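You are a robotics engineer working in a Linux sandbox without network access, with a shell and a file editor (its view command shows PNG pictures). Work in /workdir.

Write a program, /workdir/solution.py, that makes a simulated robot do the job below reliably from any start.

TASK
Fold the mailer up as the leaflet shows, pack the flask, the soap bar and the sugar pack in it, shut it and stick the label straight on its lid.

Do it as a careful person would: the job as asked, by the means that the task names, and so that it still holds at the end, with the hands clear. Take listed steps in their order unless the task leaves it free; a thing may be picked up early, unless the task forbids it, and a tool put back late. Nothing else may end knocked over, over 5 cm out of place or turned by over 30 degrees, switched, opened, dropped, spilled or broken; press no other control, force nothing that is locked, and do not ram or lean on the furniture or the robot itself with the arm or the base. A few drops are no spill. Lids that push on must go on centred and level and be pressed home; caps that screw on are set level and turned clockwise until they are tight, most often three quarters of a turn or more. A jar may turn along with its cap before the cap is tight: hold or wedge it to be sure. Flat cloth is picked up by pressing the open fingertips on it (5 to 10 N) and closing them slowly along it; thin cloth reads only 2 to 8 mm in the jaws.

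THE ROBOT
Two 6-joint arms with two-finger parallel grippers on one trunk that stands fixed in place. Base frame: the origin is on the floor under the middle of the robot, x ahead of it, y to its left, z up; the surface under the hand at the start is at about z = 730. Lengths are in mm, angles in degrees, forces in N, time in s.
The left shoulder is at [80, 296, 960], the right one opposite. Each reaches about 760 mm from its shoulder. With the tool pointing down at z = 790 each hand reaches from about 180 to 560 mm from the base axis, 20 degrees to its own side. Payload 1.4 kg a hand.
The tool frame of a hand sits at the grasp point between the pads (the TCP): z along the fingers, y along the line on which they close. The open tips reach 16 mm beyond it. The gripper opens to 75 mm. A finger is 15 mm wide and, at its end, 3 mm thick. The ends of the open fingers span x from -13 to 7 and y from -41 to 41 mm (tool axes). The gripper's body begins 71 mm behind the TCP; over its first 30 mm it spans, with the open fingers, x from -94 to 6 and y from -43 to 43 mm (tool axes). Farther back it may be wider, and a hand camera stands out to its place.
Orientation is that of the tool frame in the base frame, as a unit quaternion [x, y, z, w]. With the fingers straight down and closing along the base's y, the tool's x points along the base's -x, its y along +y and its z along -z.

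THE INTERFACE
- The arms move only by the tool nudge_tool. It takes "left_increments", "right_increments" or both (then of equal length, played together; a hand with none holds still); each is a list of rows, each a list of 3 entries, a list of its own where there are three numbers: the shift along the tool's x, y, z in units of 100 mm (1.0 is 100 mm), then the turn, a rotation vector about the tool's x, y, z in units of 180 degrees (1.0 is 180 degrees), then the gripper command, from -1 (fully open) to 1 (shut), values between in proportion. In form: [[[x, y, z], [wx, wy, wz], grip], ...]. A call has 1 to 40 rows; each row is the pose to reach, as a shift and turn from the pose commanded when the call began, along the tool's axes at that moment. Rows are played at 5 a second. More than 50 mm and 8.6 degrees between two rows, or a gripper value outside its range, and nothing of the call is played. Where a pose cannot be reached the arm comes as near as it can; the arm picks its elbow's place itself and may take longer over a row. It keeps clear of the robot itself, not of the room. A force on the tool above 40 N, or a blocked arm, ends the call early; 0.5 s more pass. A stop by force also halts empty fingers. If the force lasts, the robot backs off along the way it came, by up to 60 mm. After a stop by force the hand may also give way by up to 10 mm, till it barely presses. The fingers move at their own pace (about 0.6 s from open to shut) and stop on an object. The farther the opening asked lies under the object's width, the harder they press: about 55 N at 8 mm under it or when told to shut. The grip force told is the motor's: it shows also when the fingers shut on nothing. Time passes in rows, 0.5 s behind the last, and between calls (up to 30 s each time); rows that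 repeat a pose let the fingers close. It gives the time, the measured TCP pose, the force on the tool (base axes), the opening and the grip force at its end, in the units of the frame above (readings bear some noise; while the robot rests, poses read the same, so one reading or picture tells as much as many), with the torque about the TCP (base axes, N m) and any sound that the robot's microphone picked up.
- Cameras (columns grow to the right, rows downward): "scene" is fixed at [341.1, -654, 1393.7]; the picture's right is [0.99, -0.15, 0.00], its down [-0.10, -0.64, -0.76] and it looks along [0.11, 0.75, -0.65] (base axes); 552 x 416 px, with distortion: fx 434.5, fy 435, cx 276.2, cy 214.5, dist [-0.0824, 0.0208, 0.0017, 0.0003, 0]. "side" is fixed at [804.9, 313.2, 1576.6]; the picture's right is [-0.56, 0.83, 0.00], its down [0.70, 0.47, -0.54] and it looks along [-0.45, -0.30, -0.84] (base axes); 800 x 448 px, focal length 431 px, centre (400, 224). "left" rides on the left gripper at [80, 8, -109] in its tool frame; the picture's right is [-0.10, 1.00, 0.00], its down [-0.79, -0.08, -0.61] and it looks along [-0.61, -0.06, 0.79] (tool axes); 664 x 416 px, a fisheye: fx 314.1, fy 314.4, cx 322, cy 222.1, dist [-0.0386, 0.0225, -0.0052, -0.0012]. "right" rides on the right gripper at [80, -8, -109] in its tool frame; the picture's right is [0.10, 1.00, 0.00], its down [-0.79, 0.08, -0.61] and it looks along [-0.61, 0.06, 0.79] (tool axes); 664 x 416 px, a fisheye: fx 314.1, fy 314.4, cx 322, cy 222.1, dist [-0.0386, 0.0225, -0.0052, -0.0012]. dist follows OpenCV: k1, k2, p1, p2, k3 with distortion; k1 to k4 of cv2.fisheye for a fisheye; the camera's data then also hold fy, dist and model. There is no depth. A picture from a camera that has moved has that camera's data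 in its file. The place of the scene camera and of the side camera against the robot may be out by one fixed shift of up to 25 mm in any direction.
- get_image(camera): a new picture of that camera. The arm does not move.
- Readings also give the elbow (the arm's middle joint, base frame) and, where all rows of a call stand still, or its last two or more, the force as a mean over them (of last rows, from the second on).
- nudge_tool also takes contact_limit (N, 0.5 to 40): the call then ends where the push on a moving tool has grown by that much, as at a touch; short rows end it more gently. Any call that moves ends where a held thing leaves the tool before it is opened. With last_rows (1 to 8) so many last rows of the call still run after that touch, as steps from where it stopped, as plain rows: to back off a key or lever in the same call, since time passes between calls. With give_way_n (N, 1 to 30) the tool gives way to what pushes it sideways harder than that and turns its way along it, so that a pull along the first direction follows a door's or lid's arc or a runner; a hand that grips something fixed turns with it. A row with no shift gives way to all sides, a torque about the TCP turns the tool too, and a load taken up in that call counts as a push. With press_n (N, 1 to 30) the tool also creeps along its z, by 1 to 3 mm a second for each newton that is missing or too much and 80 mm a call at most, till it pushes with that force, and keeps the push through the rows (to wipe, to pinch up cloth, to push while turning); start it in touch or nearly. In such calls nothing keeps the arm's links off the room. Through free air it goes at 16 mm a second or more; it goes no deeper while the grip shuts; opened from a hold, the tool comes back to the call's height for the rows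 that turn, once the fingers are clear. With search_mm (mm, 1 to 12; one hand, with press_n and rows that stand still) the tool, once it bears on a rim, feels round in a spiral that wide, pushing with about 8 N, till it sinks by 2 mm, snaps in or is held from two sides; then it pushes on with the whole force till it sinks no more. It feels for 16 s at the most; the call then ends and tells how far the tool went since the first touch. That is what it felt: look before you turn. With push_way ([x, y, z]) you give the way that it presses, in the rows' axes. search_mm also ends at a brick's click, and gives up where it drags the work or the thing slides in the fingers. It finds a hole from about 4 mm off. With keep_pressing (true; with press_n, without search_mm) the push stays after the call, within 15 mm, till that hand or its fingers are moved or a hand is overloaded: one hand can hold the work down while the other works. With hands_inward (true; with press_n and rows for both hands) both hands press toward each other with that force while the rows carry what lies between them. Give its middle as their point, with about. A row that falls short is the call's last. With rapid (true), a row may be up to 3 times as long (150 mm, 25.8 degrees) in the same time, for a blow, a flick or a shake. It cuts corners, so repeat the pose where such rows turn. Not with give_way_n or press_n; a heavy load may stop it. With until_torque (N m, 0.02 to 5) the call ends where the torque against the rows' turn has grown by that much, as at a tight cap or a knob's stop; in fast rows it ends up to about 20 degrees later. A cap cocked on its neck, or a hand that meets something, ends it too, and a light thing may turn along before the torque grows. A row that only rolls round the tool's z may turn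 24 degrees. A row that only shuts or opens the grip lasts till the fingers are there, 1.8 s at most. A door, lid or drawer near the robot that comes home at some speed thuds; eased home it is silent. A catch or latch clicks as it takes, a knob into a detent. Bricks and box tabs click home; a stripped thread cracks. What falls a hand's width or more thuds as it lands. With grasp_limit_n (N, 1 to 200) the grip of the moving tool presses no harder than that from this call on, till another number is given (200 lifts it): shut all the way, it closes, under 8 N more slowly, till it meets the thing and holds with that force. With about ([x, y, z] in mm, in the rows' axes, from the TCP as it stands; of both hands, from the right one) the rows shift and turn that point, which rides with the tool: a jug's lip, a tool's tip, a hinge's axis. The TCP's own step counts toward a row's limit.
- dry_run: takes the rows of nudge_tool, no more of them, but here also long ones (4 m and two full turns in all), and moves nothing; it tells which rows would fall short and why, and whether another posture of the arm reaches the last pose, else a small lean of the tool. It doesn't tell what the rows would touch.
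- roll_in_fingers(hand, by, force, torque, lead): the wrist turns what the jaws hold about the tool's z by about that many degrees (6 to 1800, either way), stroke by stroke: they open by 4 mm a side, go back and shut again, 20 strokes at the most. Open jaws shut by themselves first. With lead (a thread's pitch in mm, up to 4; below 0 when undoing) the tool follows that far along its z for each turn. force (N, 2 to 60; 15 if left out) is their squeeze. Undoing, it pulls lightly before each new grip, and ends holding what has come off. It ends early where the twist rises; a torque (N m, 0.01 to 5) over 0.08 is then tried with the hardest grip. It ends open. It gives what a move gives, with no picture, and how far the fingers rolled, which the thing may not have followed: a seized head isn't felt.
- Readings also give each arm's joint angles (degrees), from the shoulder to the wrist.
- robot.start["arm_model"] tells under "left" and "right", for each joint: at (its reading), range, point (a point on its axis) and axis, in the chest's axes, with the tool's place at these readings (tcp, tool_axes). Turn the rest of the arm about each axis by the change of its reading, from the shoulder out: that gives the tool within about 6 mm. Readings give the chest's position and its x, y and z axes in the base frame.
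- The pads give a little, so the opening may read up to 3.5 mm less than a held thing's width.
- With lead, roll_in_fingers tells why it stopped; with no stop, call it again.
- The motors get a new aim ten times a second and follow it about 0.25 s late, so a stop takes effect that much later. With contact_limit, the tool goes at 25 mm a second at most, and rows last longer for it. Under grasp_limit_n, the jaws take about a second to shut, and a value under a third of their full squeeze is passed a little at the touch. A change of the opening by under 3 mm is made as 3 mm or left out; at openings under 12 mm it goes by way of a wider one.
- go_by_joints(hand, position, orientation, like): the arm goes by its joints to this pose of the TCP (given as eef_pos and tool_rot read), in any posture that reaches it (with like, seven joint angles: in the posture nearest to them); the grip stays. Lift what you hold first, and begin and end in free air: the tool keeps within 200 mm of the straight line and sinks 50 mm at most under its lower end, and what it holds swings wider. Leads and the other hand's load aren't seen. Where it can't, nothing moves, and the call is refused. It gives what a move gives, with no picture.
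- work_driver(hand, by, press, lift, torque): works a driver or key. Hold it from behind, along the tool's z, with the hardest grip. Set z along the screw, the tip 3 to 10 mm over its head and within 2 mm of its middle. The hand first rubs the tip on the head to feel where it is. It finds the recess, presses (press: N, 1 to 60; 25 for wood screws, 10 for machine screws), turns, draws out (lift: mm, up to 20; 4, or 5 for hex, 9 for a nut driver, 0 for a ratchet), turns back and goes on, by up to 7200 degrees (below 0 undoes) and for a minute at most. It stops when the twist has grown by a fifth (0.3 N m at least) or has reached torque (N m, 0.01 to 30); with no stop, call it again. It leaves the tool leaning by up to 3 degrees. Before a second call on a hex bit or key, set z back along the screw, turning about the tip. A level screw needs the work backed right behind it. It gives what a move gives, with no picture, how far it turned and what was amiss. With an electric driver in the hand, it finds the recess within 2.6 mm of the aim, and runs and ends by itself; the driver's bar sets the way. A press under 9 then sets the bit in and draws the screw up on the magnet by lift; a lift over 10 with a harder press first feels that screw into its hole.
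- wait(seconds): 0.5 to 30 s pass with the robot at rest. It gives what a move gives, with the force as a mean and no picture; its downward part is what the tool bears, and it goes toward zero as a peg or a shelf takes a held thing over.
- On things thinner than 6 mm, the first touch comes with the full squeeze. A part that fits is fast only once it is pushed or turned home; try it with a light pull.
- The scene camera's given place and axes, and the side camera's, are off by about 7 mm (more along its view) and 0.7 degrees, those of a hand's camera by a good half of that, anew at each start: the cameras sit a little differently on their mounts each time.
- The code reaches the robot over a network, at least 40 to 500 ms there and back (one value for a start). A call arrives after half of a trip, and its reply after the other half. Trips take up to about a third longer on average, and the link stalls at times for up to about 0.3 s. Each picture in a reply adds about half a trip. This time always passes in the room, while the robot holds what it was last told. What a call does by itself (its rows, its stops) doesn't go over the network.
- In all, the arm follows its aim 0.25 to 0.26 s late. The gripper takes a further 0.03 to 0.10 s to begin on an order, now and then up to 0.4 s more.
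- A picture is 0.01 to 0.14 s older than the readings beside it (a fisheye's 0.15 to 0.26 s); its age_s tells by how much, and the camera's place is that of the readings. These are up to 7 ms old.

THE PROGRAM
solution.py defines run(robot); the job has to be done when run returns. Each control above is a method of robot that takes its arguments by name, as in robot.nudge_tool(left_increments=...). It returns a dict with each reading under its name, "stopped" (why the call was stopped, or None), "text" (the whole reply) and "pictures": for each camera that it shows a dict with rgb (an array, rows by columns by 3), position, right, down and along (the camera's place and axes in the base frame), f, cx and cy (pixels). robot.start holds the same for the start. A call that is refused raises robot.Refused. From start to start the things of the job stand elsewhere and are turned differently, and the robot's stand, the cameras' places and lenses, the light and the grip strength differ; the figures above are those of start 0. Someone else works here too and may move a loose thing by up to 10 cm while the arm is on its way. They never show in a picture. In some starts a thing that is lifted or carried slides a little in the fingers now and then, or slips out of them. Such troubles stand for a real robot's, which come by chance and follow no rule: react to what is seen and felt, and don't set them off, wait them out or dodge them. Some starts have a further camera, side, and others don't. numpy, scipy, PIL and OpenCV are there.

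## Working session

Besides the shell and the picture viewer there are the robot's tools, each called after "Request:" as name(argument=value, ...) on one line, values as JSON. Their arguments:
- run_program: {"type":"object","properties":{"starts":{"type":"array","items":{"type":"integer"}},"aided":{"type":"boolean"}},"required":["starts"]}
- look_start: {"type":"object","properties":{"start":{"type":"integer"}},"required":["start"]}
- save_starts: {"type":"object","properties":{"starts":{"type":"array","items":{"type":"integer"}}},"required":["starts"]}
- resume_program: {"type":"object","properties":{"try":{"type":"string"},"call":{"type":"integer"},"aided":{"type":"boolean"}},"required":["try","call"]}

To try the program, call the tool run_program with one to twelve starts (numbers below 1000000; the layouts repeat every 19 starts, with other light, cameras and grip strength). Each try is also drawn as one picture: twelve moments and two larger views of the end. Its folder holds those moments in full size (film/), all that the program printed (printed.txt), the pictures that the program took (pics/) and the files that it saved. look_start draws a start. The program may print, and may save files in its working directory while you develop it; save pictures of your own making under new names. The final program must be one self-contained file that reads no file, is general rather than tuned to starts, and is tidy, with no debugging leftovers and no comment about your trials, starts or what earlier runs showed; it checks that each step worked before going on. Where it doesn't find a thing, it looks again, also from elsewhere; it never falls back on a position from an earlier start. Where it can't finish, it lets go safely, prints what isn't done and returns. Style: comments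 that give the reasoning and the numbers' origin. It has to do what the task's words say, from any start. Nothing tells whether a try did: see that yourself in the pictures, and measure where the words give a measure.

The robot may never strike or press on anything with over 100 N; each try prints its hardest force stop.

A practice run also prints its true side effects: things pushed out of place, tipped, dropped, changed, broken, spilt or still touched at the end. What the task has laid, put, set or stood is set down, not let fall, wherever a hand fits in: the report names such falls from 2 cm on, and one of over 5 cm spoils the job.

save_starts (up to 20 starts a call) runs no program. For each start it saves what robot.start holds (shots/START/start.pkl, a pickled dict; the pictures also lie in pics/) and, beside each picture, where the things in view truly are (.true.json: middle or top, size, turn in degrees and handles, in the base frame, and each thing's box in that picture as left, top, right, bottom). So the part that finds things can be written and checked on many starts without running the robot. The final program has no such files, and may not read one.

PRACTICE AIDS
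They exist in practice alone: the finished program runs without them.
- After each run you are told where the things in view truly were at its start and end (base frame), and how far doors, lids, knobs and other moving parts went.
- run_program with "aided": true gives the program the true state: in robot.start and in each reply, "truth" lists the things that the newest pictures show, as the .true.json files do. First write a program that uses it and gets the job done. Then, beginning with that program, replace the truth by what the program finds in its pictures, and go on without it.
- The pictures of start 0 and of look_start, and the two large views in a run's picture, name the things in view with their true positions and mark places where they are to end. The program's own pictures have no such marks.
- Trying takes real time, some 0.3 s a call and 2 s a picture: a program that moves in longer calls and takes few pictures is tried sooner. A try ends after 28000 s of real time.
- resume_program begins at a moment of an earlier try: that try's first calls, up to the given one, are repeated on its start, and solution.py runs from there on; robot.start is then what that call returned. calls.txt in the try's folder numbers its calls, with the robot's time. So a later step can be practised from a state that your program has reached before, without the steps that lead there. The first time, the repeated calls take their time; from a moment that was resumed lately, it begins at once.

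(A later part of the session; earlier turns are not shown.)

```bash
cd /workdir && cat src/bot.py src/arm.py src/shape.py
```

```text
# ---------------------------------------------------------------- moving

UP = np.array([0, 0, 1.0])
PRESS = -12.5 * UP      # N; with the card's friction of 0.35 it holds the blank against the creases' 3 N


class Stopped(Failure):
    """The robot ended a move early."""


def other(hand):
    return HANDS[hand == 'left']


class Bot:
    """Moves the hands along true poses, making up for the arms' errors, softness and friction."""

    def __init__(self, robot):
        self.robot = robot
        self.arms = {hand: Arm(robot.start, hand) for hand in HANDS}
        self.tracker = Tracker(self.arms)
        self.things = {}            # name: Block
        self.read(robot.start)

    def read(self, reply):
        self.reply = reply
        for arm in self.arms.values():
            arm.take_reading(reply)

    def anchor(self, hand):
        """Rows count from the robot's last command, which is not known at the start or after a stop.
        A move by the joints, to where the hand already is, sets it."""
        arm = self.arms[hand]
        T = arm.read_pose(arm.goal)
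        self.robot.go_by_joints(hand=hand, position=T[:3, 3].tolist(), like=np.insert(arm.goal, 2, 0).tolist(),
                                orientation=Rotation.from_matrix(T[:3, :3]).as_quat().tolist())
        arm.told, arm.adrift = arm.goal, False
        self.read(self.robot.wait(seconds=0.5))

    def picture(self, name, data=None):
        picture = Picture(data or self.robot.get_image(camera=name)['pictures'][name])
        if name in HANDS:
            picture.q, picture.way = self.arms[name].q, self.arms[name].way
        picture.T = self.tracker.camera(name, picture)[0]
        return picture

    def look(self, name, moved=0, changed=None):
        """Take a picture and bring the mailer's state up to date. It may have moved by about so many mm,
        and these creases are now expected at these angles."""
        picture = self.picture(name)
        self.tracker.loosen(moved, changed or {})
        return self.tracker.observe(name, picture)

    def send(self, hand, table, carrying=False, **options):
        """Play rows of commanded joint angles and opening, split where they pass the robot's 50 mm and 8.6 degrees."""
        arm = self.arms[hand]
        table = np.vstack([[*arm.told, arm.opening], table])
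        poses = [arm.read_pose(row[:6]) for row in table]
        parts = [int(np.divide(gap(A, B), (45, 7.5)).max()) + 1 for A, B in zip(poses, poses[1:])]
        at = np.concatenate([i + np.arange(1, n + 1) / n for i, n in enumerate(parts)])
        table = np.array([np.interp(at, np.arange(len(table)), column) for column in table.T]).T
        back, rows = inv(poses[0]), []
        for row in table[:40]:
            step = untwist(back @ arm.read_pose(row[:6]))
            rows.append([(step[:3] / 100).tolist(), (step[3:] / 180).tolist(), 1 - row[6] / 37.5])
        self.read(self.robot.nudge_tool(**{hand + '_increments': rows}, **options))
        stopped = self.reply['stopped'] or ''
        number = re.search(r'row (\d+)', stopped)
        done = int(number[1]) if number else len(rows)
        arm.told, arm.opening = table[done - 1, :6], float(table[done - 1, 6])
        if stopped or 'out of reach' in self.reply['text']:
            arm.told, arm.adrift = arm.q, True          # the robot now holds the pose that it has got to
            # Card that slides along the pads also counts as a thing that has left the tool.
            if carrying or 'left the tool' not in stopped:
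                arm.goal, arm.push = arm.q, np.zeros(6)
                raise Stopped(f'the {hand} hand was stopped ({stopped or "out of reach"})')
            done -= 1
        if done < len(table):
            self.send(hand, table[done:], carrying, **options)

    def follow(self, hand, joints, openings, push=None, point=TIP, hold=2, **options):
        """Run through these joint angles, each command ahead by the joint's friction lag. The joints are
        springs, so a push (N, at this point of the tool) is made by commanding them further still."""
        arm = self.arms[hand]
        commands, reached = [], arm.q
        for k, q in enumerate(joints):
            way = np.clip((q - reached) / 0.15, -1, 1)
            reached = np.where(np.abs(way) == 1, q, reached)
            share = min((k + 1) / min(len(joints), 4), 1)
            wanted = np.zeros(6) if push is None else arm.give(q, np.asarray(push, float), point)
            command = q + way * np.where(way > 0, arm.lag[1], arm.lag[0]) + (1 - share) * arm.push + share * wanted
            commands.append(np.clip(command, arm.range[:, 0] + 0.5, arm.range[:, 1] - 0.5))
        arm.goal, arm.push = joints[-1], wanted
        table = np.c_[commands, openings]
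        self.send(hand, np.vstack([table] + [table[-1:]] * hold), **options)

    def go(self, hand, *path, opening=None, speed=20, **options):
        """Lead the hand through these poses in straight lines; speed is in mm per row (5 rows a second).
        The opening is one value, set at once, or a list with a value for each pose."""
        arm = self.arms[hand]
        path = [arm.true_pose(arm.goal, 0), *path]
        opening = arm.opening if opening is None else opening
        stops = [opening] * len(path) if np.isscalar(opening) else [arm.opening, *opening]
        joints, openings = [], []
        for A, B, a, b in zip(path, path[1:], stops, stops[1:]):
            length, angle = gap(A, B)
            count = int(max(length / speed, abs(b - a) / speed, angle / min(5, speed / 2))) + 1
            if len(path) == 2 and (arm.push.any() or options.get('push') is not None):
                count = max(count, 4)
            for t in np.arange(1, count + 1) / count:
                joints.append(arm.solve(between(A, B, t)))
                openings.append(a + t * (b - a))
        worst = min(joints, key=arm.leeway)
        if arm.leeway(worst) < -2:
            raise Failure(f'the {hand} hand cannot reach that far (joints {worst.round()})')
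        self.follow(hand, joints, openings, **options)

    def creep(self, hand, T, back):
        """Come to a pose in two equal legs from `back` away; the first shows how far each joint trails here."""
        arm = self.arms[hand]
        self.go(hand, pose(back) @ T, hold=0)
        before = arm.goal
        self.go(hand, pose(np.divide(back, 2)) @ T, speed=6)
        for j in np.flatnonzero(np.abs(arm.goal - before) > 0.4):
            forward = arm.goal[j] > before[j]
            arm.lag[int(forward), j] = np.clip((arm.told[j] - arm.q[j]) * (1 if forward else -1), 0.2, 2)
        self.go(hand, T, speed=6)

    # ------------------------------------------------------------ keeping clear

    def posture(self, hand, T=None, opening=None, tip=None):
        """An arm's balls, as commanded and as they truly are: now, or with its hand at T and, if a tip
        is given, pressing down with it."""
        arm = self.arms[hand]
        if T is None:
            return balls(arm, arm.told, arm.opening), placed(arm, arm.goal, arm.opening)[1]
        q = arm.solve(T, 0)
        read, true = placed(arm, q, opening, T)
        return read if tip is None else balls(arm, q + arm.give(q, PRESS, tip), opening), true

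    def spare(self, body, beside=None, card=None, touching=False, but=()):
        """The room (mm) that an arm has beyond what it needs: from the robot's stand, the table, the things
        on it, the other arm (beside) and the card (a k-d tree). Touching lets the fingers off the last and the table."""
        read, true = body
        free = true[2 * len(ROUGH_FINGER):] if touching else true
        room = [np.maximum(read[:, 0] - PLATFORM[0], read[:, 2] - PLATFORM[1]) - read[:, 3], free[:, 2] - free[:, 3] - TABLE - 8]
        room += [thing.distance(true[:, :3]) - true[:, 3] - 8 for name, thing in self.things.items() if name not in but]
        if beside is not None:
            room += [distance(read, beside[0]) - GUARD, distance(true, beside[1]) - 15]
        if card is not None:
            room.append(card.query(free[:, :3], distance_upper_bound=120)[0] - free[:, 3] - (4 if touching else 12))
        return min(np.min(r) for r in room)

    def card(self, angles=None, M=None):
        return cKDTree(card_points(self.tracker.M if M is None else M, {**self.tracker.angles, **(angles or {})}))

    def travel(self, hand, T, opening=None, but=(), speed=30):
        """Go to T through free air, by the joints, round whatever is in the way."""
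        arm = self.arms[hand]
        if arm.adrift:
            self.anchor(hand)
        opening = arm.opening if opening is None else opening
        start, end = arm.goal, arm.solve(T)
        if arm.leeway(end) < -2:
            raise Failure(f'the {hand} hand cannot reach that far (joints {end.round()})')
        beside, card, wide = self.posture(other(hand)), self.card(), max(opening, arm.opening)

        def spare(q):
            return self.spare(placed(arm, q, wide), beside, card, but=but)

        def steps(a, b, size):
            return np.linspace(a, b, int(np.abs((b - a) * (8, 8, 7, 5, 4, 2.5)).max() / size) + 2)[1:]

        def raised(q, by):
            return arm.solve(pose([0, 0, by]) @ arm.true_pose(q, 0))

        def routes():
            yield []
            for by in (40, 90, 150):
                yield from ([raised(start, by)], [raised(end, by)], [raised(start, by), raised(end, by)])
            chance = np.random.default_rng(0)
            for k in range(400):
                ways = [raised(q, chance.uniform(0, 120)) + chance.normal(0, 5 + k / 20, 6) for q in (start, end)]
                yield ways if k % 2 else [sum(ways) / 2]

        needed = min(0, spare(start), spare(end)) - 2
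        for ways in routes():
            stops = [start, *ways, end]
            if all(arm.leeway(q) > 0 for q in ways) and all(
                    spare(q) > needed for a, b in zip(stops, stops[1:]) for q in steps(a, b, 15)):
                joints = np.vstack([steps(a, b, speed) for a, b in zip(stops, stops[1:])])
                return self.follow(hand, list(joints), [opening] * len(joints))
        raise Failure(f'the {hand} hand finds no free way')

    def park(self, hand):
        T = pose([310, 380 if hand == 'left' else -380, 970], DOWN)
        if gap(T, self.arms[hand].true_pose())[0] > 30:
            self.travel(hand, T)


# ---------------------------------------------------------------- the arms

# What lies between a motor reading and the true pose of hand and camera: name, number of values,
# their spread. The task gives "some millimetres and mostly 2 to 6 degrees" for their sum.
ARM_ERRORS = (('zero', 6, (1.5, 1.5, 1.5, 3, 3, 3)),     # joint zeros, degrees
              ('gain', 6, 0.7),                          # degrees per radian of travel
              ('sag', 6, (0.01, 0.05, 0.1, 0.6, 0.6, 0.01)),   # degrees per N m of gravity
              ('play', 6, 0.07),                         # degrees behind the motor, beyond 0.1
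              ('foot', 6, (6, 6, 4, 0.8, 0.8, 0.01)),    # the arm's mount on the trunk
              ('links', 4, 1.2),                         # mm
              ('mount', 6, (3, 3, 4, 0.4, 0.4, 0.4)))    # the camera on the hand
STIFFNESS = np.array([80, 80, 80, 10, 10, 10])            # N m per radian, from force against lag
STRAIGHT = np.array([0, 0, 90, 0, 90, 0.0])               # upper arm upright, the rest pointing ahead
ARM_SPREAD = np.concatenate([np.broadcast_to(s, n) for _, n, s in ARM_ERRORS])
ARM_SPLIT = np.cumsum([n for _, n, _ in ARM_ERRORS])[:-1]


class Arm:
    """Kinematics of one arm, and what it was last told and last read."""
    USED = [0, 1, 3, 4, 5, 6]       # the model's third joint is a dummy

    def __init__(self, start, hand):
        self.hand = hand
        model = start['arm_model'][hand]
        chest = np.array(start['chest position'], float)
        self.at = np.array(model['at'])[self.USED]
        self.range = np.array(model['range'])[self.USED]
        self.point = np.array(model['point'])[self.USED] + chest
        self.axis = unit(np.array(model['axis'])[self.USED])
        self.home = pose(model['tcp'] + chest, Rotation.from_matrix(np.array(model['tool_axes']).T).as_matrix())
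        self.lens = inv(self.home) @ Picture(start['pictures'][hand]).given
        self.errors = np.zeros(len(ARM_SPREAD))
        self.q = self.at.copy()             # motor readings
        self.told = self.at.copy()          # the command, as joint angles
        self.adrift = True                  # the command is only roughly known
        self.goal = self.at.copy()          # where the last move was meant to end
        self.way = np.zeros(6)              # which way each joint last ran
        # How far each joint stays behind its command, running backwards and forwards (degrees).
        self.lag = np.array([[0.45, 1.55, 1.05, 0.75, 0.78, 0.7], [0.45, 1.25, 0.75, 0.75, 0.78, 0.7]])
        self.opening = self.width = 75.0
        self.squeeze = 0.0
        self.push = np.zeros(6)             # the part of the command that only makes force
        self.straight = self.chain(STRAIGHT)

    def chain(self, q):
        T = np.eye(4)
        points, axes = np.empty((6, 3)), np.empty((6, 3))
        for j in range(6):
            points[j] = T[:3, :3] @ self.point[j] + T[:3, 3]
            axes[j] = T[:3, :3] @ self.axis[j]
            T = T @ turn_about(self.point[j], self.axis[j], q[j] - self.at[j])
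        return T @ self.home, points, axes

    def read_pose(self, q):
        """The pose that the robot itself reckons for these joint angles."""
        return self.chain(q)[0]

    def true_pose(self, q=None, way=None, errors=None):
        q = self.q if q is None else q
        way = self.way if way is None else way
        zero, gain, sag, play, foot, links, _ = np.split(self.errors if errors is None else errors, ARM_SPLIT)
        T, p, a = self.chain(q)
        # Rough link weights (N) are enough: they only shape the sag, whose size is fitted.
        weights = np.array([0, 12, 10, 4.5, 4, 7.5])
        centres = np.array([p[0], (p[1] + p[2]) / 2, (p[2] + p[3]) / 2, p[4], p[5], apply(T, [-38, 0, -100])])
        arms = (np.cumsum((weights[:, None] * centres)[::-1], 0)[::-1] - np.cumsum(weights[::-1])[::-1, None] * p) / 1000
        torque = arms[:, 0] * a[:, 1] - arms[:, 1] * a[:, 0]
        T, p, a = self.chain(q + zero + gain * np.radians(q - self.at) + sag * torque - (0.1 + play) * way)
        T[:3, 3] += links[:3] @ unit(p[2:5] - p[1:4]) + links[3] * a[1]
        return pose(p[0]) @ twist(foot) @ pose(-p[0]) @ T

    def camera(self, q=None, way=None, errors=None):
        errors = self.errors if errors is None else errors
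        return self.true_pose(q, way, errors) @ self.lens @ twist(errors[-6:])

    def give(self, q, force, point):
        """How far the command has to lie beyond q (degrees) for this point of the tool to exert this force."""
        T, p, a = self.chain(q)
        return np.degrees(np.cross(a, apply(T, point) - p) @ force / 1000 / STIFFNESS)

    def inverse(self, T):
        """Joint angles of the faultless arm for pose T, in closed form: a turning base, three
        parallel joints, and two wrist joints whose axes cross."""
        T0, p, a = self.straight
        wrist = np.array([p[4, 0], p[4, 1], p[5, 2]])
        w = apply(T, apply(inv(T0), wrist)) - p[0]
        bearing = np.degrees(np.arctan2(w[1], w[0]))
        R = rot('z', -bearing) @ T[:3, :3] @ T0[:3, :3].T
        dip, swing = np.arctan2(-R[2, 0], R[0, 0]), np.arcsin(np.clip(R[1, 0], -1, 1))
        roll = np.arctan2(-R[1, 2], R[1, 1])
        # In the arm's plane, as complex numbers: forwards is real, upwards imaginary.
        upper, fore, last = [complex(d[0], d[2]) for d in (p[2] - p[1], p[3] - p[2], wrist - p[3])]
        to = complex(np.hypot(w[0], w[1]) - (p[1, 0] - p[0, 0]), w[2] - (p[1, 2] - p[0, 2])) - last * np.exp(-1j * dip)
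        cosine = (abs(to) ** 2 - abs(upper) ** 2 - abs(fore) ** 2) / (2 * abs(upper * fore))
        bend = np.arccos(np.clip(cosine, -1, 1)) - 3 * max(cosine - 1, 0)
        elbow = bend - np.angle(upper / fore)
        shoulder = np.angle((upper + fore * np.exp(-1j * elbow)) / to)
        q = np.degrees([np.radians(bearing) * a[0, 2], shoulder, elbow, dip - shoulder - elbow, swing * a[4, 2], roll * a[5, 0]])
        return wrap(q) + STRAIGHT

    def solve(self, T, rounds=3):
        """Motor angles that truly give pose T; they may lie beyond the joints' ranges."""
        wanted = self.inverse(T)
        q = wanted - self.errors[:6]
        for _ in range(rounds if self.leeway(q) > -10 else 0):
            q = q + wrap(wanted - self.inverse(self.true_pose(q, 0)))
        return q

    def leeway(self, q):
        """Degrees to the nearest joint limit, less the friction lead; the elbow is straight at 14."""
        return min((q - self.range[:, 0]).min() - 2, (self.range[:, 1] - q).min() - 2, q[2] - 24)

    def take_reading(self, reply):
        q = np.array(reply[self.hand + '_joint angles'], float)[self.USED]
        self.way = np.clip(self.way + (q - self.q) / 0.15, -1, 1)
        self.q = q
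        self.width = reply[self.hand + '_grip_width']
        self.squeeze = reply[self.hand + '_grip_force']
        self.force = np.array(reply[self.hand + '_force'], float)


# ---------------------------------------------------------------- the room that an arm takes

def lattice(corners, step):
    """Points all over the skin of the solid whose eight corners are given, as a 2 x 2 x 2 array."""
    corners = np.reshape(corners, (2, 2, 2, 3)).astype(float)
    counts = [int(np.linalg.norm(np.diff(corners, axis=k), axis=-1).max() / step) + 2 for k in range(3)]
    u, v, w = [np.c_[1 - t, t] for t in (np.linspace(0, 1, n) for n in counts)]
    points = np.einsum('ai,bj,ck,ijkd->abcd', u, v, w, corners)
    skin = np.ones(counts, bool)
    skin[1:-1, 1:-1, 1:-1] = False
    return points[skin]


def slab(a, b, step):
    """The solid between two rectangles, each given as z, x from, x to, y from, y to."""
    return lattice([[x, y, z] for z, x0, x1, y0, y1 in (a, b) for x in (x0, x1) for y in (y0, y1)], step)


def finger(step):
    """One finger with its pad at y = 0 (tool axes); measured in the hands' pictures of each other."""
    sections = ((16, -6, 6, 0, 2.5), (-2, -20, 6, 0, 5.5), (-36, -55, 7, 0, 19), (-55, -90, 7, 0, 27))
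    return np.vstack([slab(a, b, step * k) for a, b, k in zip(sections, sections[1:], (1, 1.6, 2.2))])


def both(points, opening):
    return np.vstack([(points + [0, opening / 2, 0]) * [1, side, 1] for side in (-1, 1)])


FINGER, ROUGH_FINGER = finger(2.5), finger(9)
PALM = slab((-60, -94, 6, -40, 40), (-85, -94, 6, -43, 43), 18)
PLATFORM = 168, 900         # the robot keeps its arms ahead of or above these, for its own stand
GUARD = 35                  # and it keeps them this far apart


def rod(a, b, radius):
    n = int(np.linalg.norm(np.subtract(a, b)) / max(radius * 0.7, 8)) + 2
    return np.linspace([*a, radius], [*b, radius], n)


def balls(arm, q, opening):
    """The arm as balls (x, y, z, radius), fingers first, where its motors read it to be."""
    tool, p, axes = arm.chain(q)
    eye = arm.lens[:3, 3]
    hand = np.vstack([np.pad(np.vstack([both(ROUGH_FINGER, opening), PALM]), ((0, 0), (0, 1))),
                      rod([-44, 0, -100], [-44, 0, -170], 30), rod([-20, 0, -125], eye + [0, 0, -14], 6),
                      rod(eye + [5, 0, -7], eye + [8, 0, -11], 16)])
    hand[:, :3] = apply(tool, hand[:, :3])
    wrist = apply(tool, [-44, 0, -166])
    along = unit(p[3] - p[2])
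    knuckle = p[2] + 55 * along + 50 * np.cross(along, axes[2])       # the forearm is cranked upwards
    return np.vstack([hand, rod(wrist, p[4] + unit(p[4] - wrist) * 8, 42), rod(p[4], p[3], 34),
                      rod(p[3], knuckle, 38), rod(knuckle, p[2], 42)])


def placed(arm, q, opening, T=None):
    """The arm's balls where the motors read them, and where they truly are."""
    read = balls(arm, q, opening)
    T = arm.true_pose(q, 0) if T is None else T
    return read, np.c_[apply(T @ inv(arm.read_pose(q)), read[:, :3]), read[:, 3]]


def distance(a, b):
    """The least gap between two sets of balls."""
    return (cdist(a[:, :3], b[:, :3]) - a[:, 3:] - b[:, 3]).min()


class Block:
    """Something that stands on the table: its pose (middle of its underside) and size."""

    def __init__(self, T, size):
        self.T, self.size = T, np.array(size, float)

    def distance(self, points):
        beyond = np.abs(apply(inv(self.T), points) - [0, 0, self.size[2] / 2]) - self.size / 2
        return np.linalg.norm(np.maximum(beyond, 0), axis=-1) + np.minimum(beyond.max(-1), 0)


def make_grids(step=9):
    grids = {}
    for k, (name, panel) in enumerate(PANELS.items()):
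        low, high = panel.outline.min(0), panel.outline.max(0)
        grid = np.mgrid[low[0] + 2:high[0]:step, low[1] + 2:high[1]:step].reshape(2, -1).T
        grid = np.vstack([grid[inside(panel.outline, grid)], EDGE_AT[EDGE_PANEL == k]])
        grids[name] = np.c_[grid, np.full(len(grid), CARD / 2)]
    return grids


GRIDS = make_grids()


def card_points(M, angles, names=PANELS):
    poses = panel_poses(M, angles)
    return np.vstack([apply(poses[name], GRIDS[name]) for name in names])
```

```bash
cd /workdir && cat src/track.py src/cam.py src/dev.py exp/common.py exp/f4.py exp/f3.py exp/f2.py exp/f1.py
```

```text
# ---------------------------------------------------------------- following the mailer in pictures

def profiles(image, uv, normals, offsets):
    """Image values along a line through each pixel."""
    grid = (uv[:, None] + normals[:, None] * offsets[None, :, None]).astype(np.float32)
    return cv2.remap(image, grid[..., 0], grid[..., 1], cv2.INTER_LINEAR, borderMode=cv2.BORDER_REPLICATE)


CARD_COLOUR = np.array([190, 161, 117], np.float32)      # lit card, after white balance


def balance(picture, pts):
    """White-balance a picture on the card, which is expected at most of these points."""
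    uv, ok = picture.project(pts)
    colours = cv2.blur(picture.rgb, (3, 3))[uv[ok, 1].astype(int), uv[ok, 0].astype(int)] + 1.0
    warmth = np.log(colours[:, 0] / colours[:, 2])
    # Whatever the cast, card is this warm; table and hands are 0.4 colder than the card.
    colours = colours[(warmth > 0.2) & (warmth < 0.75) & (colours[:, 1] > 50)]
    gains = np.ones(3)
    if len(colours) > 20:
        colours = colours[colours[:, 1] >= np.median(colours[:, 1])]
        gains = CARD_COLOUR / np.median(colours, 0)
    picture.colour = picture.rgb * gains.astype(np.float32)


class Tracker:
    """A Kalman filter over the arms' errors, the fixed cameras' errors and the mailer's state."""

    def __init__(self, arms):
        self.arms = arms
        spreads = {'left': ARM_SPREAD, 'right': ARM_SPREAD,
                   'scene': [14, 14, 16, 0.7, 0.7, 0.7], 'side': [14, 14, 16, 0.7, 0.7, 0.7],
                   'mailer': [30, 30, 0.01, 0.01, 0.01, 6] + [0.01] * len(CREASES)}
        ends = np.cumsum([len(s) for s in spreads.values()])
        self.block = {name: np.arange(end - len(s), end) for (name, s), end in zip(spreads.items(), ends)}
        self.x = np.zeros(ends[-1])
        self.P = np.diag(np.concatenate(list(spreads.values())) ** 2)

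    @staticmethod
    def unpack(y):
        M = pose([y[0], y[1], TABLE + y[2]], rot('z', y[5]) @ from_rotvec(np.radians([y[3], y[4], 0])))
        return M, dict(zip(CREASES, y[6:]))

    @property
    def M(self):
        return self.unpack(self.x[self.block['mailer']])[0]

    @property
    def angles(self):
        return self.unpack(self.x[self.block['mailer']])[1]

    def expect(self, index, value, spread):
        """Forget what was known of one number of the state."""
        self.P[index, :] = self.P[:, index] = 0
        self.P[index, index] = spread ** 2
        self.x[index] = value

    def loosen(self, moved, changed):
        mailer = self.block['mailer']
        self.P[mailer[[0, 1, 5]], mailer[[0, 1, 5]]] += np.array([moved, moved, moved / 2]) ** 2
        for crease, angle in changed.items():
            self.expect(mailer[6 + CREASES.index(crease)], angle, 8)

    def camera(self, name, picture):
        """The camera's expected pose, and how it changes with the state."""
        block = self.block[name]
        H = np.zeros((6, len(self.x)))
        if name in HANDS:
            def place(errors):
                return self.arms[name].camera(picture.q, picture.way, errors)
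        else:
            def place(errors):
                return picture.given @ twist(errors)
        C = place(self.x[block])
        for i, step in zip(block, np.eye(len(block)) * 0.01):
            H[:, i] = untwist(inv(C) @ place(self.x[block] + step)) / 0.01
        return C, H

    def edge_points(self, y, C, chosen, height):
        """Border points in the camera's frame; y holds the camera's correction and the mailer's state."""
        poses = np.array(list(panel_poses(*self.unpack(y[6:])).values()))
        T = (inv(C @ twist(y[:6])) @ poses)[EDGE_PANEL[chosen]]
        return np.einsum('nij,nj->ni', T[:, :3], np.c_[EDGE_AT[chosen], height, np.ones(len(chosen))])

    def outline(self, y, C, picture):
        """The border points that should stand against something other than card."""
        poses = panel_poses(*self.unpack(y[6:]))
        T = np.array(list(poses.values()))[EDGE_PANEL]
        camera = C @ twist(y[:6])
        eye = camera[:3, 3]
        above = np.einsum('ni,ni->n', eye - T[:, :3, 3], T[:, :3, 2]) > CARD / 2
        height = np.where(above, CARD, 0)
        pts = np.einsum('nij,nj->ni', T[:, :3], np.c_[EDGE_AT, height, np.ones(len(T))])
        out = np.einsum('nij,nj->ni', T[:, :3, :2], EDGE_OUT)
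        uv, ok = picture.project(pts, camera)
        along = unit(picture.project(pts + np.cross(out, T[:, :3, 2]), camera)[0] - uv)
        normal = np.c_[along[:, 1], -along[:, 0]]
        normal *= np.sign(np.einsum('ni,ni->n', picture.project(pts + out, camera)[0] - uv, normal))[:, None]
        reach = np.linalg.norm(pts - eye, axis=1)
        ok &= first_hit(poses, eye, pts - out * 0.5)[0] > reach - 6
        ok &= first_hit(poses, eye, eye + picture.rays(uv + 2.5 * normal) @ camera[:3, :3].T)[1] < 0
        chosen = np.flatnonzero(ok)
        return chosen, height[chosen], uv[chosen], normal[chosen]

    @staticmethod
    def find_edges(picture, uv, normal, reach):
        """Offsets (px) along the normals to the nearest strong step from card to something else."""
        limit = np.ceil(reach.max()) + 3
        s = np.arange(-limit, limit + 0.1, 0.5)
        colour = profiles(picture.colour, uv, normal, s)
        red, green, blue = np.moveaxis(colour, -1, 0)
        warmth = (red - blue) / (red + blue + 20)
        drop = -2 * gaussian_filter1d(red - 1.1 * blue, 1.5, axis=1, order=1)
        good = (np.roll(warmth, 5, 1) > 0.16) & (np.roll(warmth, -4, 1) < 0.14) & (np.abs(s) <= reach[:, None])
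        good &= (np.roll(green, -6, 1) > 62) | (reach[:, None] < 4)
        score = np.where(good, drop, 0) * np.exp(-0.5 * (s / reach[:, None]) ** 2)
        k = np.clip(score.argmax(1), 1, len(s) - 2)
        i = np.arange(len(k))
        a, b, c = drop[i, k - 1], drop[i, k], drop[i, k + 1]
        return s[k] + 0.5 * np.clip(0.5 * (a - c) / np.minimum(a - 2 * b + c, -1e-6), -1, 1), score[i, k] > 3

    def observe(self, name, picture):
        """Fit the model to one picture and take the result into the state. Returns the points that fit."""
        C, H = self.camera(name, picture)
        picture.T = C
        T = np.array(list(panel_poses(self.M, self.angles).values()))[EDGE_PANEL]
        balance(picture, np.einsum('nij,nj->ni', T[:, :3, :2], EDGE_AT - 20 * EDGE_OUT) + T[:, :3, 3])
        mailer = self.block['mailer']
        H = np.vstack([H, np.eye(len(self.x))[mailer]])
        y0 = np.r_[np.zeros(6), self.x[mailer]]
        prior = H @ self.P @ H.T
        if name in HANDS:
            prior[:6, :6] += np.diag([0.4] * 3 + [0.1] * 3) ** 2      # what the arm model leaves over
        firmness = np.linalg.inv(prior)
        y, spread = y0.copy(), prior
        for shrink in (1, 0.6, 0.35, 0.2, 0.1, 0.05, 0.02, 0, 0):
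            chosen, height, uv, normal = self.outline(y, C, picture)
            if len(chosen) < 10:
                return 0
            J = np.array([np.einsum('ni,ni->n', picture.pixels(self.edge_points(y + d, C, chosen, height))[0] - uv, normal)
                          for d in np.eye(len(y)) * 0.01]).T / 0.01
            doubt = np.sqrt(np.einsum('ni,ij,nj->n', J, prior, J))
            reach = np.clip(2 * shrink * np.minimum(doubt, 22), 2, 44)
            offset, found = self.find_edges(picture, uv, normal, reach)
            step = np.zeros(len(y))
            for _ in range(6):
                # Neighbouring points share their errors, so each counts as if it were 1 px uncertain.
                weight = found / (1 + ((offset - J @ step) / (reach / 4)) ** 2) / (reach / 2) ** 2
                spread = np.linalg.inv(J.T @ (J * weight[:, None]) + firmness)
                step = spread @ (J.T @ (weight * offset) - firmness @ (y - y0))
            y = y + step
        fitting = int(np.sum(found & (np.abs(offset - J @ step) < 1)))
        picture.T = C @ twist(y[:6])
        picture.fit = (fitting, len(chosen), (y - y0) @ firmness @ (y - y0), y[:6])
        if fitting < 0.3 * len(chosen):
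            return 0
        gain = self.P @ H.T @ firmness
        self.x += gain @ (y - y0)
        self.P -= gain @ (prior - spread) @ gain.T
        self.P = (self.P + self.P.T) / 2
        for hand in HANDS:
            self.arms[hand].errors = self.x[self.block[hand]]
        return fitting


class Picture:
    """One camera picture with its lens; T is the camera's pose (x right, y down, z along)."""

    def __init__(self, data, T=None):
        self.rgb = np.ascontiguousarray(data['rgb'])
        self.f = np.array([data['f'], data.get('fy', data['f'])], float)
        self.c = np.array([data['cx'], data['cy']], float)
        self.model = data.get('model', 'pinhole')
        self.dist = np.array(data.get('dist', np.zeros(5)), float)
        axes = np.array([data['right'], data['down'], data['along']], float).T
        self.given = pose(data['position'], Rotation.from_matrix(axes).as_matrix())
        self.T = self.given if T is None else T
        self.size = np.array(self.rgb.shape[1::-1])

    def pixels(self, pts):
        """Pixels of points given in the camera's frame, and which of them fall in the picture."""
        x, y, z = np.moveaxis(pts, -1, 0)
        k = self.dist
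        if self.model == 'fisheye':
            r = np.hypot(x, y) + 1e-9
            t = np.arctan2(r, z)
            ok = t < 1.08
            t2 = np.minimum(t, 1.5) ** 2
            s = t * (1 + t2 * (k[0] + t2 * (k[1] + t2 * (k[2] + t2 * k[3])))) / r
            uv = np.stack([x * s, y * s], -1)
        else:
            ok = z > 10
            x, y = x / np.maximum(z, 10), y / np.maximum(z, 10)
            r2 = np.minimum(x * x + y * y, 1.5)
            s = 1 + r2 * (k[0] + r2 * (k[1] + r2 * k[4]))
            uv = np.stack([x * s + 2 * k[2] * x * y + k[3] * (r2 + 2 * x * x),
                           y * s + k[2] * (r2 + 2 * y * y) + 2 * k[3] * x * y], -1)
        uv = uv * self.f + self.c
        return uv, ok & np.all((uv >= 0) & (uv <= self.size - 1), -1)

    def project(self, pts, T=None):
        return self.pixels(apply(inv(self.T if T is None else T), pts))

    def rays(self, uv):
        """Unit rays, in the camera's frame, through these pixels."""
        d = (np.asarray(uv, float) - self.c) / self.f
        k = self.dist
        if self.model == 'fisheye':
            r = np.linalg.norm(d, axis=-1) + 1e-9
            t = r.copy()
            for _ in range(6):
                t2 = t * t
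                t = r / (1 + t2 * (k[0] + t2 * (k[1] + t2 * (k[2] + t2 * k[3]))))
            return np.concatenate([d * (np.sin(t) / r)[..., None], np.cos(t)[..., None]], -1)
        p = np.concatenate([d, np.ones(d.shape[:-1] + (1,))], -1)
        for _ in range(6):
            p[..., :2] -= ((self.pixels(p * 100)[0] - self.c) / self.f - d)
        return p / np.linalg.norm(p, axis=-1, keepdims=True)

    def on_plane(self, uv, z):
        """Where the rays through these pixels meet the level plane at height z."""
        d = self.rays(uv) @ self.T[:3, :3].T
        return self.T[:3, 3] + d * ((z - self.T[2, 3]) / np.minimum(d[..., 2:], -1e-3))

    def sample(self, pts, image=None):
        """The picture's colours at a grid of base-frame points, and which of them it shows."""
        uv, ok = self.project(pts)
        uv = uv.astype(np.float32)
        return cv2.remap(self.rgb if image is None else image, uv[..., 0], uv[..., 1], cv2.INTER_LINEAR), ok

import pickle, json, time, base64, zlib, traceback
np.set_printoptions(precision=2, suppress=True, linewidth=200)
class Dev:
    """development wrapper: logs all calls"""
    def __init__(s, robot):
        s.r = robot; s.start = robot.start; s.Refused = robot.Refused; s.n = N0; s.txt = open('log.txt', 'w'); s.bot = None; s.strict = False; s.verbose = False
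        s.log = [('start', {}, robot.start, {})]; s.truth = {}; s.note(robot.start)
    def note(s, r):
        s.fresh = []
        for t in r.get('truth') or []:
            s.truth[t['name']] = t; s.fresh.append(t['name'])
    def say(s, *a):
        print(f'[{s.n}]', *a, file=s.txt); s.txt.flush()
    def angles(s):
        m = s.truth.get('mailer', {})
        return f"M{m.get('centre')} {m.get('yaw')} t{m.get('tilt')} " + ' '.join(f"{''.join(w[0] for w in n.split()[1:])}={s.truth[n]['now']:.1f}" for n in sorted(s.fresh) if abs(s.truth[n].get('now', 0)) > 0.25)
    def __getattr__(s, name):
        f = getattr(s.r, name)
        def call(**kw):
            r = f(**kw); s.n += 1; s.note(r)
            ex = {}
            if s.bot: ex = {h: dict(told=a.told.copy(), goal=a.goal.copy(), q=a.q.copy(), way=a.way.copy()) for h, a in s.bot.arms.items()}; ex['x'] = s.bot.tracker.x.copy()
            s.log.append((name, kw, r, ex))
            odd = [l for l in r['text'].split('\n') if l and not l.startswith(('time', 'left_', 'right_', 'chest', 'taken', 'stops so far')) and 'joints allow' not in l]
            if odd or r['stopped']: s.say('ODD', [o[:70] for o in odd])
            if s.strict and name != 'dry_run' and ('out of reach' in r['text'] or r['stopped'] and 'contact_limit' not in kw): raise RuntimeError('stop')
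            return r
        return call
    def state(s):
        b = s.bot
        def plain(o):
            if type(o).__module__ == Bot.__module__ and not isinstance(o, (Dev, Picture)):
                return ('OBJ', type(o).__name__, {k: plain(v) for k, v in o.__dict__.items() if k not in ('robot', 'reply', 'bot') and not (isinstance(o, Tracker) and k == 'arms')})
            if isinstance(o, dict): return {k: plain(v) for k, v in o.items()}
            if isinstance(o, (Picture, Dev)): return None
            return o
        return pickle.dumps((s.n, plain(b)))
    def mark(s, name):
        open(f'mark_{name}.pkl', 'wb').write(s.state()); s.say('MARK', name)
    def restore(s):
        def build(o):
            if isinstance(o, tuple) and len(o) == 3 and isinstance(o[0], str) and o[0] == 'OBJ':
                x = object.__new__(globals()[o[1]]); x.__dict__.update({k: build(v) for k, v in o[2].items()}); return x
            if isinstance(o, dict): return {k: build(v) for k, v in o.items()}
            return o
        b = build(pickle.loads(zlib.decompress(base64.b64decode(STATE)))[1]); b.tracker.arms = b.arms; b.robot = s; s.bot = b; b.reply = s.start
        return b
    def save(s):
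        pickle.dump(s.log, open('log.pkl', 'wb'))

def run(robot):
    d = Dev(robot)
    try:
        experiment(d)
    except Exception:
        t = [l[:150] for l in traceback.format_exc().split("\n") if l.strip(" ~^")]; d.say("\n".join(t[3:5] + t[-3:]))
    finally:
        d.save()
        if d.bot: d.mark('end')

TRUE = {'mailer front wall': 'front', 'mailer back wall': 'back', 'mailer lid': 'lid', 'mailer tuck flap': 'tuck'}
for _s in HANDS: TRUE.update({f'mailer {_s} {a}': f'{_s} {c}' for a, c in (('inner wall', 'inner'), ('outer wall', 'outer'), ('wall top', 'top'), ('front ear', 'front ear'), ('back ear', 'back ear'), ('lid wing', 'wing'))})
MOCK = globals().get('MOCK', False)
def now(d): return {TRUE[k]: v['now'] for k, v in d.truth.items() if k in TRUE}
def where(b, h, point=TIP): return apply(inv(b.tracker.M) @ b.arms[h].true_pose(), point).round(1)
def tips(b, h): w = b.arms[h].width / 2; return f"{where(b, h, [0, -w, 16])}{where(b, h, [0, w, 16])} f{b.arms[h].squeeze}"
def aided_look(b, name, moved=0, changed=None):
    d = b.robot; tr = b.tracker; p = b.picture(name); tr.loosen(moved, changed or {})
    d.log[-1][3].update(P=tr.P.copy(), x0=tr.x.copy(), changed=changed, true=now(d), fresh=list(d.fresh))
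    if not MOCK:
        for k, v in now(d).items(): tr.expect(tr.block['mailer'][6 + CREASES.index(k)], v, 0.3)
    n = tr.observe(name, p)
    if changed or d.verbose or not n: d.say('look', name, n, getattr(p, 'fit', [0, 0])[1], tr.x[tr.block['mailer'][[0, 1, 5]]].round(1), {k: round(v) for k, v in (changed or {}).items()}, d.angles())
    return n
def aid():
    Bot.look = aided_look
    choose, go = Folder.choose, Bot.go
    def chosen(b, options, rating, what):
        o = choose(b, options, rating, what); b.robot.say(what, o, round(rating(*o), 2)); return o
    def went(b, h, *a, **k):
        go(b, h, *a, **k); d = b.robot
        if d.verbose: d.say(h[0], tips(b, h), d.angles())
    Folder.choose, Bot.go = chosen, went
def upgrade(b):
    """an old saved state in the new classes"""
    b.__class__ = Folder; b.things = getattr(b, 'things', {})
    for a in b.arms.values(): a.straight = a.chain(STRAIGHT); a.push = getattr(a, 'push', np.zeros(6)); a.adrift = getattr(a, 'adrift', True)
    return b
def experiment(d):
    aid(); b = upgrade(d.restore())
    b.fold_flat('left back ear', 88, 178); b.fold_flat('right back ear', 88, 178); d.mark('ears')
    for side in HANDS:
        b.hold_front(other(side)); b.fold_front_ear(side); d.mark(side); d.verbose = True; b.crease_side(side); d.verbose = False; b.let_go(other(side))
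    d.mark('creased')
    b.park('right'); b.raise_back('right'); d.mark('back'); d.verbose = True
    b.roll('left')
def experiment(d):
    aid(); b = upgrade(d.restore())
    d.verbose = True
    b.park('right'); b.raise_back('right'); d.mark('back')
    b.roll('left')
def experiment(d):
    aid(); b = upgrade(d.restore())
    d.verbose = True
    b.fold_front_ear('left'); b.fold_front_ear('right'); d.mark('frontears')
    b.raise_back(); d.mark('back')
    b.roll('left')
def experiment(d):
    aid(); b = upgrade(d.restore())
    b.look('left', 5); b.look('right', 5)
    b.fold_flat('left back ear', 72, 155); b.fold_flat('right back ear', 72, 155); d.mark('ears')
    b.fold_flat('left inner', 9, 60); b.fold_flat('right inner', 9, 60); d.mark('sides')
    b.fold_flat('front', 85, 166); d.mark('front')
    b.fold_front_ear('left'); b.fold_front_ear('right'); d.mark('frontears')
    d.verbose = True
    b.raise_back(); d.mark('back')
    b.roll('left')
```

```bash
cd /workdir && cat tools/lib.py tools/mock.py tools/build.py tools/lg.py tools/tips.py tools/pics.py; ls runs | tail -8; ls runs/047*/ | head -30
```

```text
import pickle,sys,json,glob,os
import numpy as np
np.set_printoptions(precision=2,suppress=True,linewidth=170)
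def _load(*names):
    for n in names: exec(compile(open(f'/workdir/src/{n}.py').read(),f'/workdir/src/{n}.py','exec'),globals())
_load(*open('/workdir/src/ORDER').read().split())
def log(run):
    return pickle.load(open(glob.glob(f'/workdir/runs/{run:03d}_*/log.pkl')[0],'rb'))
def save(im,name='a'): cv2.imwrite(f'/workdir/v/{name}.png',np.ascontiguousarray(im[...,::-1] if im.ndim==3 else im))
def sheet(ims,n):
    h=max(i.shape[0] for i in ims); w=max(i.shape[1] for i in ims)
    ims=[np.pad(i,((0,h-i.shape[0]),(0,w-i.shape[1]),(0,0))) for i in ims]
    ims+=[ims[0]*0]*(-len(ims)%n)
    return np.vstack([np.hstack(ims[i:i+n]) for i in range(0,len(ims),n)])
def bot_from(run,mark):
    def build(o):
        if isinstance(o,tuple) and len(o)==3 and isinstance(o[0],str) and o[0]=='OBJ':
            x=object.__new__(globals()[o[1]]); x.__dict__.update({k:build(v) for k,v in o[2].items()}); return x
        if isinstance(o,dict): return {k:build(v) for k,v in o.items()}
        return o
    b=build(pickle.load(open(glob.glob(f'/workdir/runs/{run:03d}_*/mark_{mark}.pkl')[0],'rb'))[1]); b.tracker.arms=b.arms; return b
def set_state(b,ex):
    b.tracker.x=ex['x'].copy()
    for h in HANDS:
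        a=b.arms[h]; a.q=ex[h]['q']; a.way=ex[h]['way']; a.errors=ex['x'][b.tracker.block[h]]
def up(b):
    b.__class__=globals().get('Packer',Folder); b.things=getattr(b,'things',{})
    for a in b.arms.values(): a.straight=a.chain(STRAIGHT); a.push=getattr(a,'push',np.zeros(6))
    return b
def why(b,hand,T,opening=0,beside=None,card=None,tip=None):
    a=b.arms[hand]; q=a.solve(T,0); read,true=b.posture(hand,T,opening,tip); free=true[2*len(ROUGH_FINGER):]
    v=dict(joint=a.leeway(q),plat=np.min(np.maximum(read[:,0]-168,read[:,2]-900)-read[:,3]),table=np.min(free[:,2]-free[:,3])-738)
    if beside is not None: v.update(guard=distance(read,beside[0])-35,arms=distance(true,beside[1])-15)
    if card is not None: v['card']=np.min(card.query(free[:,:3])[0]-free[:,3]-4)
    for n,t in b.things.items(): v[n[:5]]=np.min(t.distance(true[:,:3])-true[:,3]-8)
    return f"{hand[0]} q{q.round().astype(int)} "+' '.join(f'{k}={x:.0f}' for k,x in v.items() if x<30)
def nearest(b,hand,T,opening,angles=None,n=3):
    """which panels are nearest to which part of the hand (tool coords)"""
    true=b.posture(hand,T,opening)[1]; out=[]
    for name in PANELS:
        pts=card_points(b.tracker.M,{**b.tracker.angles,**(angles or {})},[name]); dd=cKDTree(pts).query(true[:,:3])[0]-true[:,3]-1.5; k=dd.argmin()
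        out.append((dd[k],name,apply(inv(T),true[k,:3]).round().astype(int).tolist()))
    return ' '.join(f'{nm}:{d:.0f}{p}' for d,nm,p in sorted(out)[:n])
def states(run):
    """(call, true angles, extras, reply) after each call"""
    L=log(run); n0=int(open(glob.glob(f'/workdir/runs/{run:03d}_*/solution.py')[0]).read().split('\nN0 = ')[-1].split('\n')[0]); st={}; out={}
    names={'mailer front wall': 'front', 'mailer back wall': 'back', 'mailer lid': 'lid', 'mailer tuck flap': 'tuck'}
    for s in HANDS: names.update({f'mailer {s} {a}': f'{s} {c}' for a, c in (('inner wall', 'inner'), ('outer wall', 'outer'), ('wall top', 'top'), ('front ear', 'front ear'), ('back ear', 'back ear'), ('lid wing', 'wing'))})
    for i,(nm,kw,r,ex) in enumerate(L):
        for t in r.get('truth') or []:
            if t['name'] in names: st[names[t['name']]]=t['now']
        out[n0+i]=(dict(st),ex,r,nm,kw)
    return out
"""kinematic dry run of solution.py: prints reach failures and clearance violations"""
import os,sys,pickle,glob,time,json,numpy as np
os.makedirs('/tmp/mock',exist_ok=True); os.chdir('/tmp/mock')
g={'__name__':'sol','MOCK':True}; exec(compile(open('/workdir/solution.py').read(),'solution.py','exec'),g)
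n=sys.argv[1] if len(sys.argv)>1 else 12
st=pickle.load(open(f'/workdir/shots/{n}/start.pkl','rb'))
st['truth']=[t for f in glob.glob(f'/workdir/shots/{n}/pics/*.true.json') for t in json.load(open(f))['things']]
class R:
    start=st; Refused=Exception
    def reply(s):
        r={k:v for k,v in st.items() if k not in('pictures','arm_model','truth')}; r['text']=''
        for h,a in s.d.bot.arms.items():
            r[h+'_joint angles']=np.insert(a.goal,2,0); r[h+'_grip_width']=a.opening
        return r
    def nudge_tool(s,**k): return s.reply()
    def wait(s,**k): return s.reply()
    def go_by_joints(s,**k): return s.reply()
    def get_image(s,camera): return dict(text='',stopped=None,pictures={camera:st['pictures'][camera]})
g['Tracker'].observe=lambda s,n,p,*a,**k:(setattr(p,'fit',(999,999,0,np.zeros(6))),999)[1]
follow=g['Bot'].follow
def line():
    import inspect
    return [f'{f.function}:{f.lineno}' for f in inspect.stack() if f.filename=='solution.py' and f.function not in('go','went','creep')][:2]
def checked(s,hand,joints,openings,**k):
    a=s.arms[hand]; lag=a.lag.copy(); follow(s,hand,joints,openings,**k); o=s.posture(g['other'](hand)); worst={}
    for i in list(range(0,len(joints),2))+[-1]:
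        read=g['balls'](a,joints[i]+a.push,openings[i]); true=g['placed'](a,joints[i],openings[i])[1]; x=true[2*len(g['ROUGH_FINGER']):]
        v={'arms':g['distance'](true,o[1])-15,'guard':g['distance'](read,o[0])-35,'plat':np.min(np.maximum(read[:,0]-168,read[:,2]-900)-read[:,3]),'table':np.min(x[:,2]-x[:,3])-738,'joint':a.leeway(joints[i])}
        for kk,x in v.items(): worst[kk]=min(worst.get(kk,1e9),x)
    bad={kk:round(x) for kk,x in worst.items() if x<-0.5}
    if bad: d.say('BAD',hand,line(),bad)
g['Bot'].follow=checked
r=R(); d=g['Dev'](r); r.d=d; t=time.time()
try: g['experiment'](d); msg=f"mock ok, calls {d.n-g['N0']}, {time.time()-t:.0f} s"
except Exception:
    import traceback; msg='\n'.join([l[:170] for l in traceback.format_exc().split('\n') if '~' not in l and '^' not in l][-8:])
d.txt.flush(); print(*[l[:170] for l in open('log.txt').read().split('\n') if l and 'look' not in l and 'MARK' not in l and '] l [' not in l and '] r [' not in l],msg,sep='\n')
import sys,glob,pickle,base64,zlib
parts=open('/workdir/src/ORDER').read().split()
s=''.join(open(f'/workdir/src/{n}.py').read() for n in parts)
s+='\nN0 = 0\nSTATE = None\n'
if len(sys.argv)>2:
    f=glob.glob(f'/workdir/runs/{int(sys.argv[2]):03d}_*/mark_{sys.argv[3]}.pkl')[0]; raw=open(f,'rb').read()
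    n=pickle.loads(raw)[0]; print('resume',f.split('/')[-2],'call',n)
    s+=f'N0 = {n}\nSTATE = {base64.b64encode(zlib.compress(raw))!r}\n'
s+=open('/workdir/src/dev.py').read()+open('/workdir/exp/common.py').read()+open(f'/workdir/exp/{sys.argv[1]}.py').read()
compile(s,'solution.py','exec'); open('/workdir/solution.py','w').write(s)
"""compact view of a run's log: only what changed from line to line"""
import sys,re,glob
f=glob.glob(f'/workdir/runs/{int(sys.argv[1]):03d}_*/log.txt')[0]; last={}; m0=None; lo=int(sys.argv[2]) if len(sys.argv)>2 else 0; hi=int(sys.argv[3]) if len(sys.argv)>3 else 9999
for l in open(f):
    l=l.rstrip(); n=re.match(r'\[(\d+)\]',l)
    m=re.search(r' M\[(.*?)\] (\S+) t(\S+)(.*)',l)
    if m:
        M='M'+','.join(str(round(float(x))) for x in m[1].split(','))+f' {float(m[2]):.0f}'+(f' t{m[3]}' if m[3]!='0' else ''); out=[M] if M!=m0 else []; m0=M
        for k,v in re.findall(r'(\w+)=(\S+)',m[4]):
            if abs(float(v)-last.get(k,0))>=1.5: out.append(f'{k}={float(v):.0f}'); last[k]=float(v)
        l=l[:m.start()]+' '+' '.join(out)
    l=re.sub(r'\[([-\d. ]+)\]',lambda x:'['+' '.join(f'{float(v):.0f}' for v in x[1].split())+']',l); l=re.sub(r'(\[[-\d ]+\])\1',r'\1',l).replace('np.float64','')
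    if not n or lo<=int(n[1])<=hi: print(l[:200])
import sys; sys.path.insert(0,'/workdir/tools')
from lib import *
run,h,lo,hi=int(sys.argv[1]),sys.argv[2],int(sys.argv[3]),int(sys.argv[4]); keys=sys.argv[5].split(',')
b=up(bot_from(run,'end')); S=states(run)
for n in range(lo,hi+1):
    st,ex,r,nm,kw=S[n]
    if nm!='nudge_tool': continue
    set_state(b,ex); a=b.arms[h]; q=np.array(r[h+'_joint angles'])[Arm.USED]; T=inv(b.tracker.M)@a.true_pose(q,0); G=inv(b.tracker.M)@a.true_pose(ex[h]['goal'],0); w=r[h+'_grip_width']
    I=lambda v:str(np.round(v).astype(int).tolist()).replace(' ','')
    print(n,[st.get(k) for k in keys],'w',w,'f',r[h+'_grip_force'],I(apply(T,[5,w/2,16])),I(apply(T,[5,-w/2,16])),'off',I(apply(T,TIP)-apply(G,TIP)),f'{gap(T,G)[1]:.0f}deg','F',I(r[h+'_force']))
import sys; sys.path.insert(0,'/workdir/tools')
from lib import *
"""pics.py RUN CAM [ncol] [scale] [sel] [crop]: sheet of a run's pictures"""
run=int(sys.argv[1]); cams=sys.argv[2].split(','); n=int(sys.argv[3]) if len(sys.argv)>3 else 3; sc=float(sys.argv[4]) if len(sys.argv)>4 else 0.6
L=log(run); n0=int(open(glob.glob(f'/workdir/runs/{run:03d}_*/solution.py')[0]).read().split('\nN0 = ')[-1].split('\n')[0])
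ims=[]
for i,(name,kw,r,ex) in enumerate(L):
    if name=='get_image' and kw['camera'] in cams:
        im=np.ascontiguousarray(r['pictures'][kw['camera']]['rgb'])
        if kw['camera'] in HANDS: im=np.ascontiguousarray(im[::-1,::-1])
        if len(sys.argv)>6:
            x0,y0,x1,y1=eval(sys.argv[6]); im=im[y0:y1,x0:x1]
        im=cv2.resize(im,None,fx=sc,fy=sc,interpolation=cv2.INTER_AREA if sc<1 else cv2.INTER_CUBIC)
        cv2.putText(im,f'{len(ims)}:{n0+i}',(3,14),0,0.5,(255,255,0),1); ims.append(im)
if len(sys.argv)>5 and sys.argv[5]!=':':
    s=sys.argv[5]; ims=eval(f'ims[{s}]') if ':' in s else [ims[int(k)] for k in s.split(',')]
save(sheet(ims,n)); print(len(ims))
040_start12
041_start12
042_start12
043_start12
044_start12
045_start12
046_start12
047_start12
calls.txt
film
film.png
log.pkl
log.txt
mark_back.pkl
mark_creased.pkl
mark_end.pkl
mark_left.pkl
mark_right.pkl
pics
printed.txt
solution.py
```

View /workdir/start0/pics/000_scene.png

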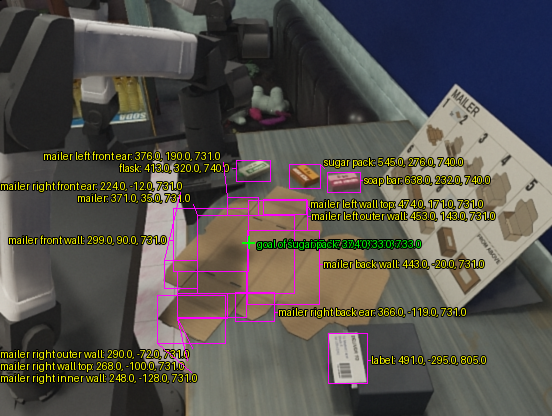

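```bash
cd /workdir && sed -i 's/(0, 75, 75)):/(0, 75, 80)):/' src/fold.py && cat > exp/f4.py <<'E'
def experiment(d):
    aid(); b = upgrade(d.restore())
    for n in ('left back ear', 'right back ear'):
        for k in range(2):
            if b.tracker.angles[n] < 88: b.prise(n, 178)
    d.mark('ears')
    b.fold_flat('front', 78, 150); d.mark('front')
    for side in HANDS:
        b.hold_front(other(side)); b.fold_front_ear(side); d.mark(side); d.verbose = True; b.crease_side(side); d.verbose = False; b.let_go(other(side))
    d.mark('creased')
    b.park('right'); b.raise_back('right'); d.mark('back'); d.verbose = True
    b.roll('left')
E
python3 tools/build.py f4 45 sides && python3 tools/mock.py 12
```

```text
resume 045_start12 call 188
[188] the left back ear panel ('left', np.float64(86.0), -1, 30, 45) 0.95
[202] the right back ear panel ('left', np.float64(-86.0), 1, 30, 45) 0.95
[215] the front panel ('left', 55, 1, 30, 45) 0.98
[226] the front panel ('left', 55, 1, 30, 45) 0.97
[237] the front panel ('right', 28, -1, 30, 45) 0.93
[251] the front wall (72, 34) 1.0
[257] the left front ear (90, 30) 1.0
[263] the left side (10, 85) 0.85
[280] the front wall (72, 34) 1.0
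[287] the right front ear (90, 30) 0.89
[293] the right side (10, 85) 0.85
[311] the left back ear (5, 88) 0.19
[319] the right back ear (44, 88) 0.2
[329] the left side (20, -20) -0.11
mock ok, calls 151, 10 s
```

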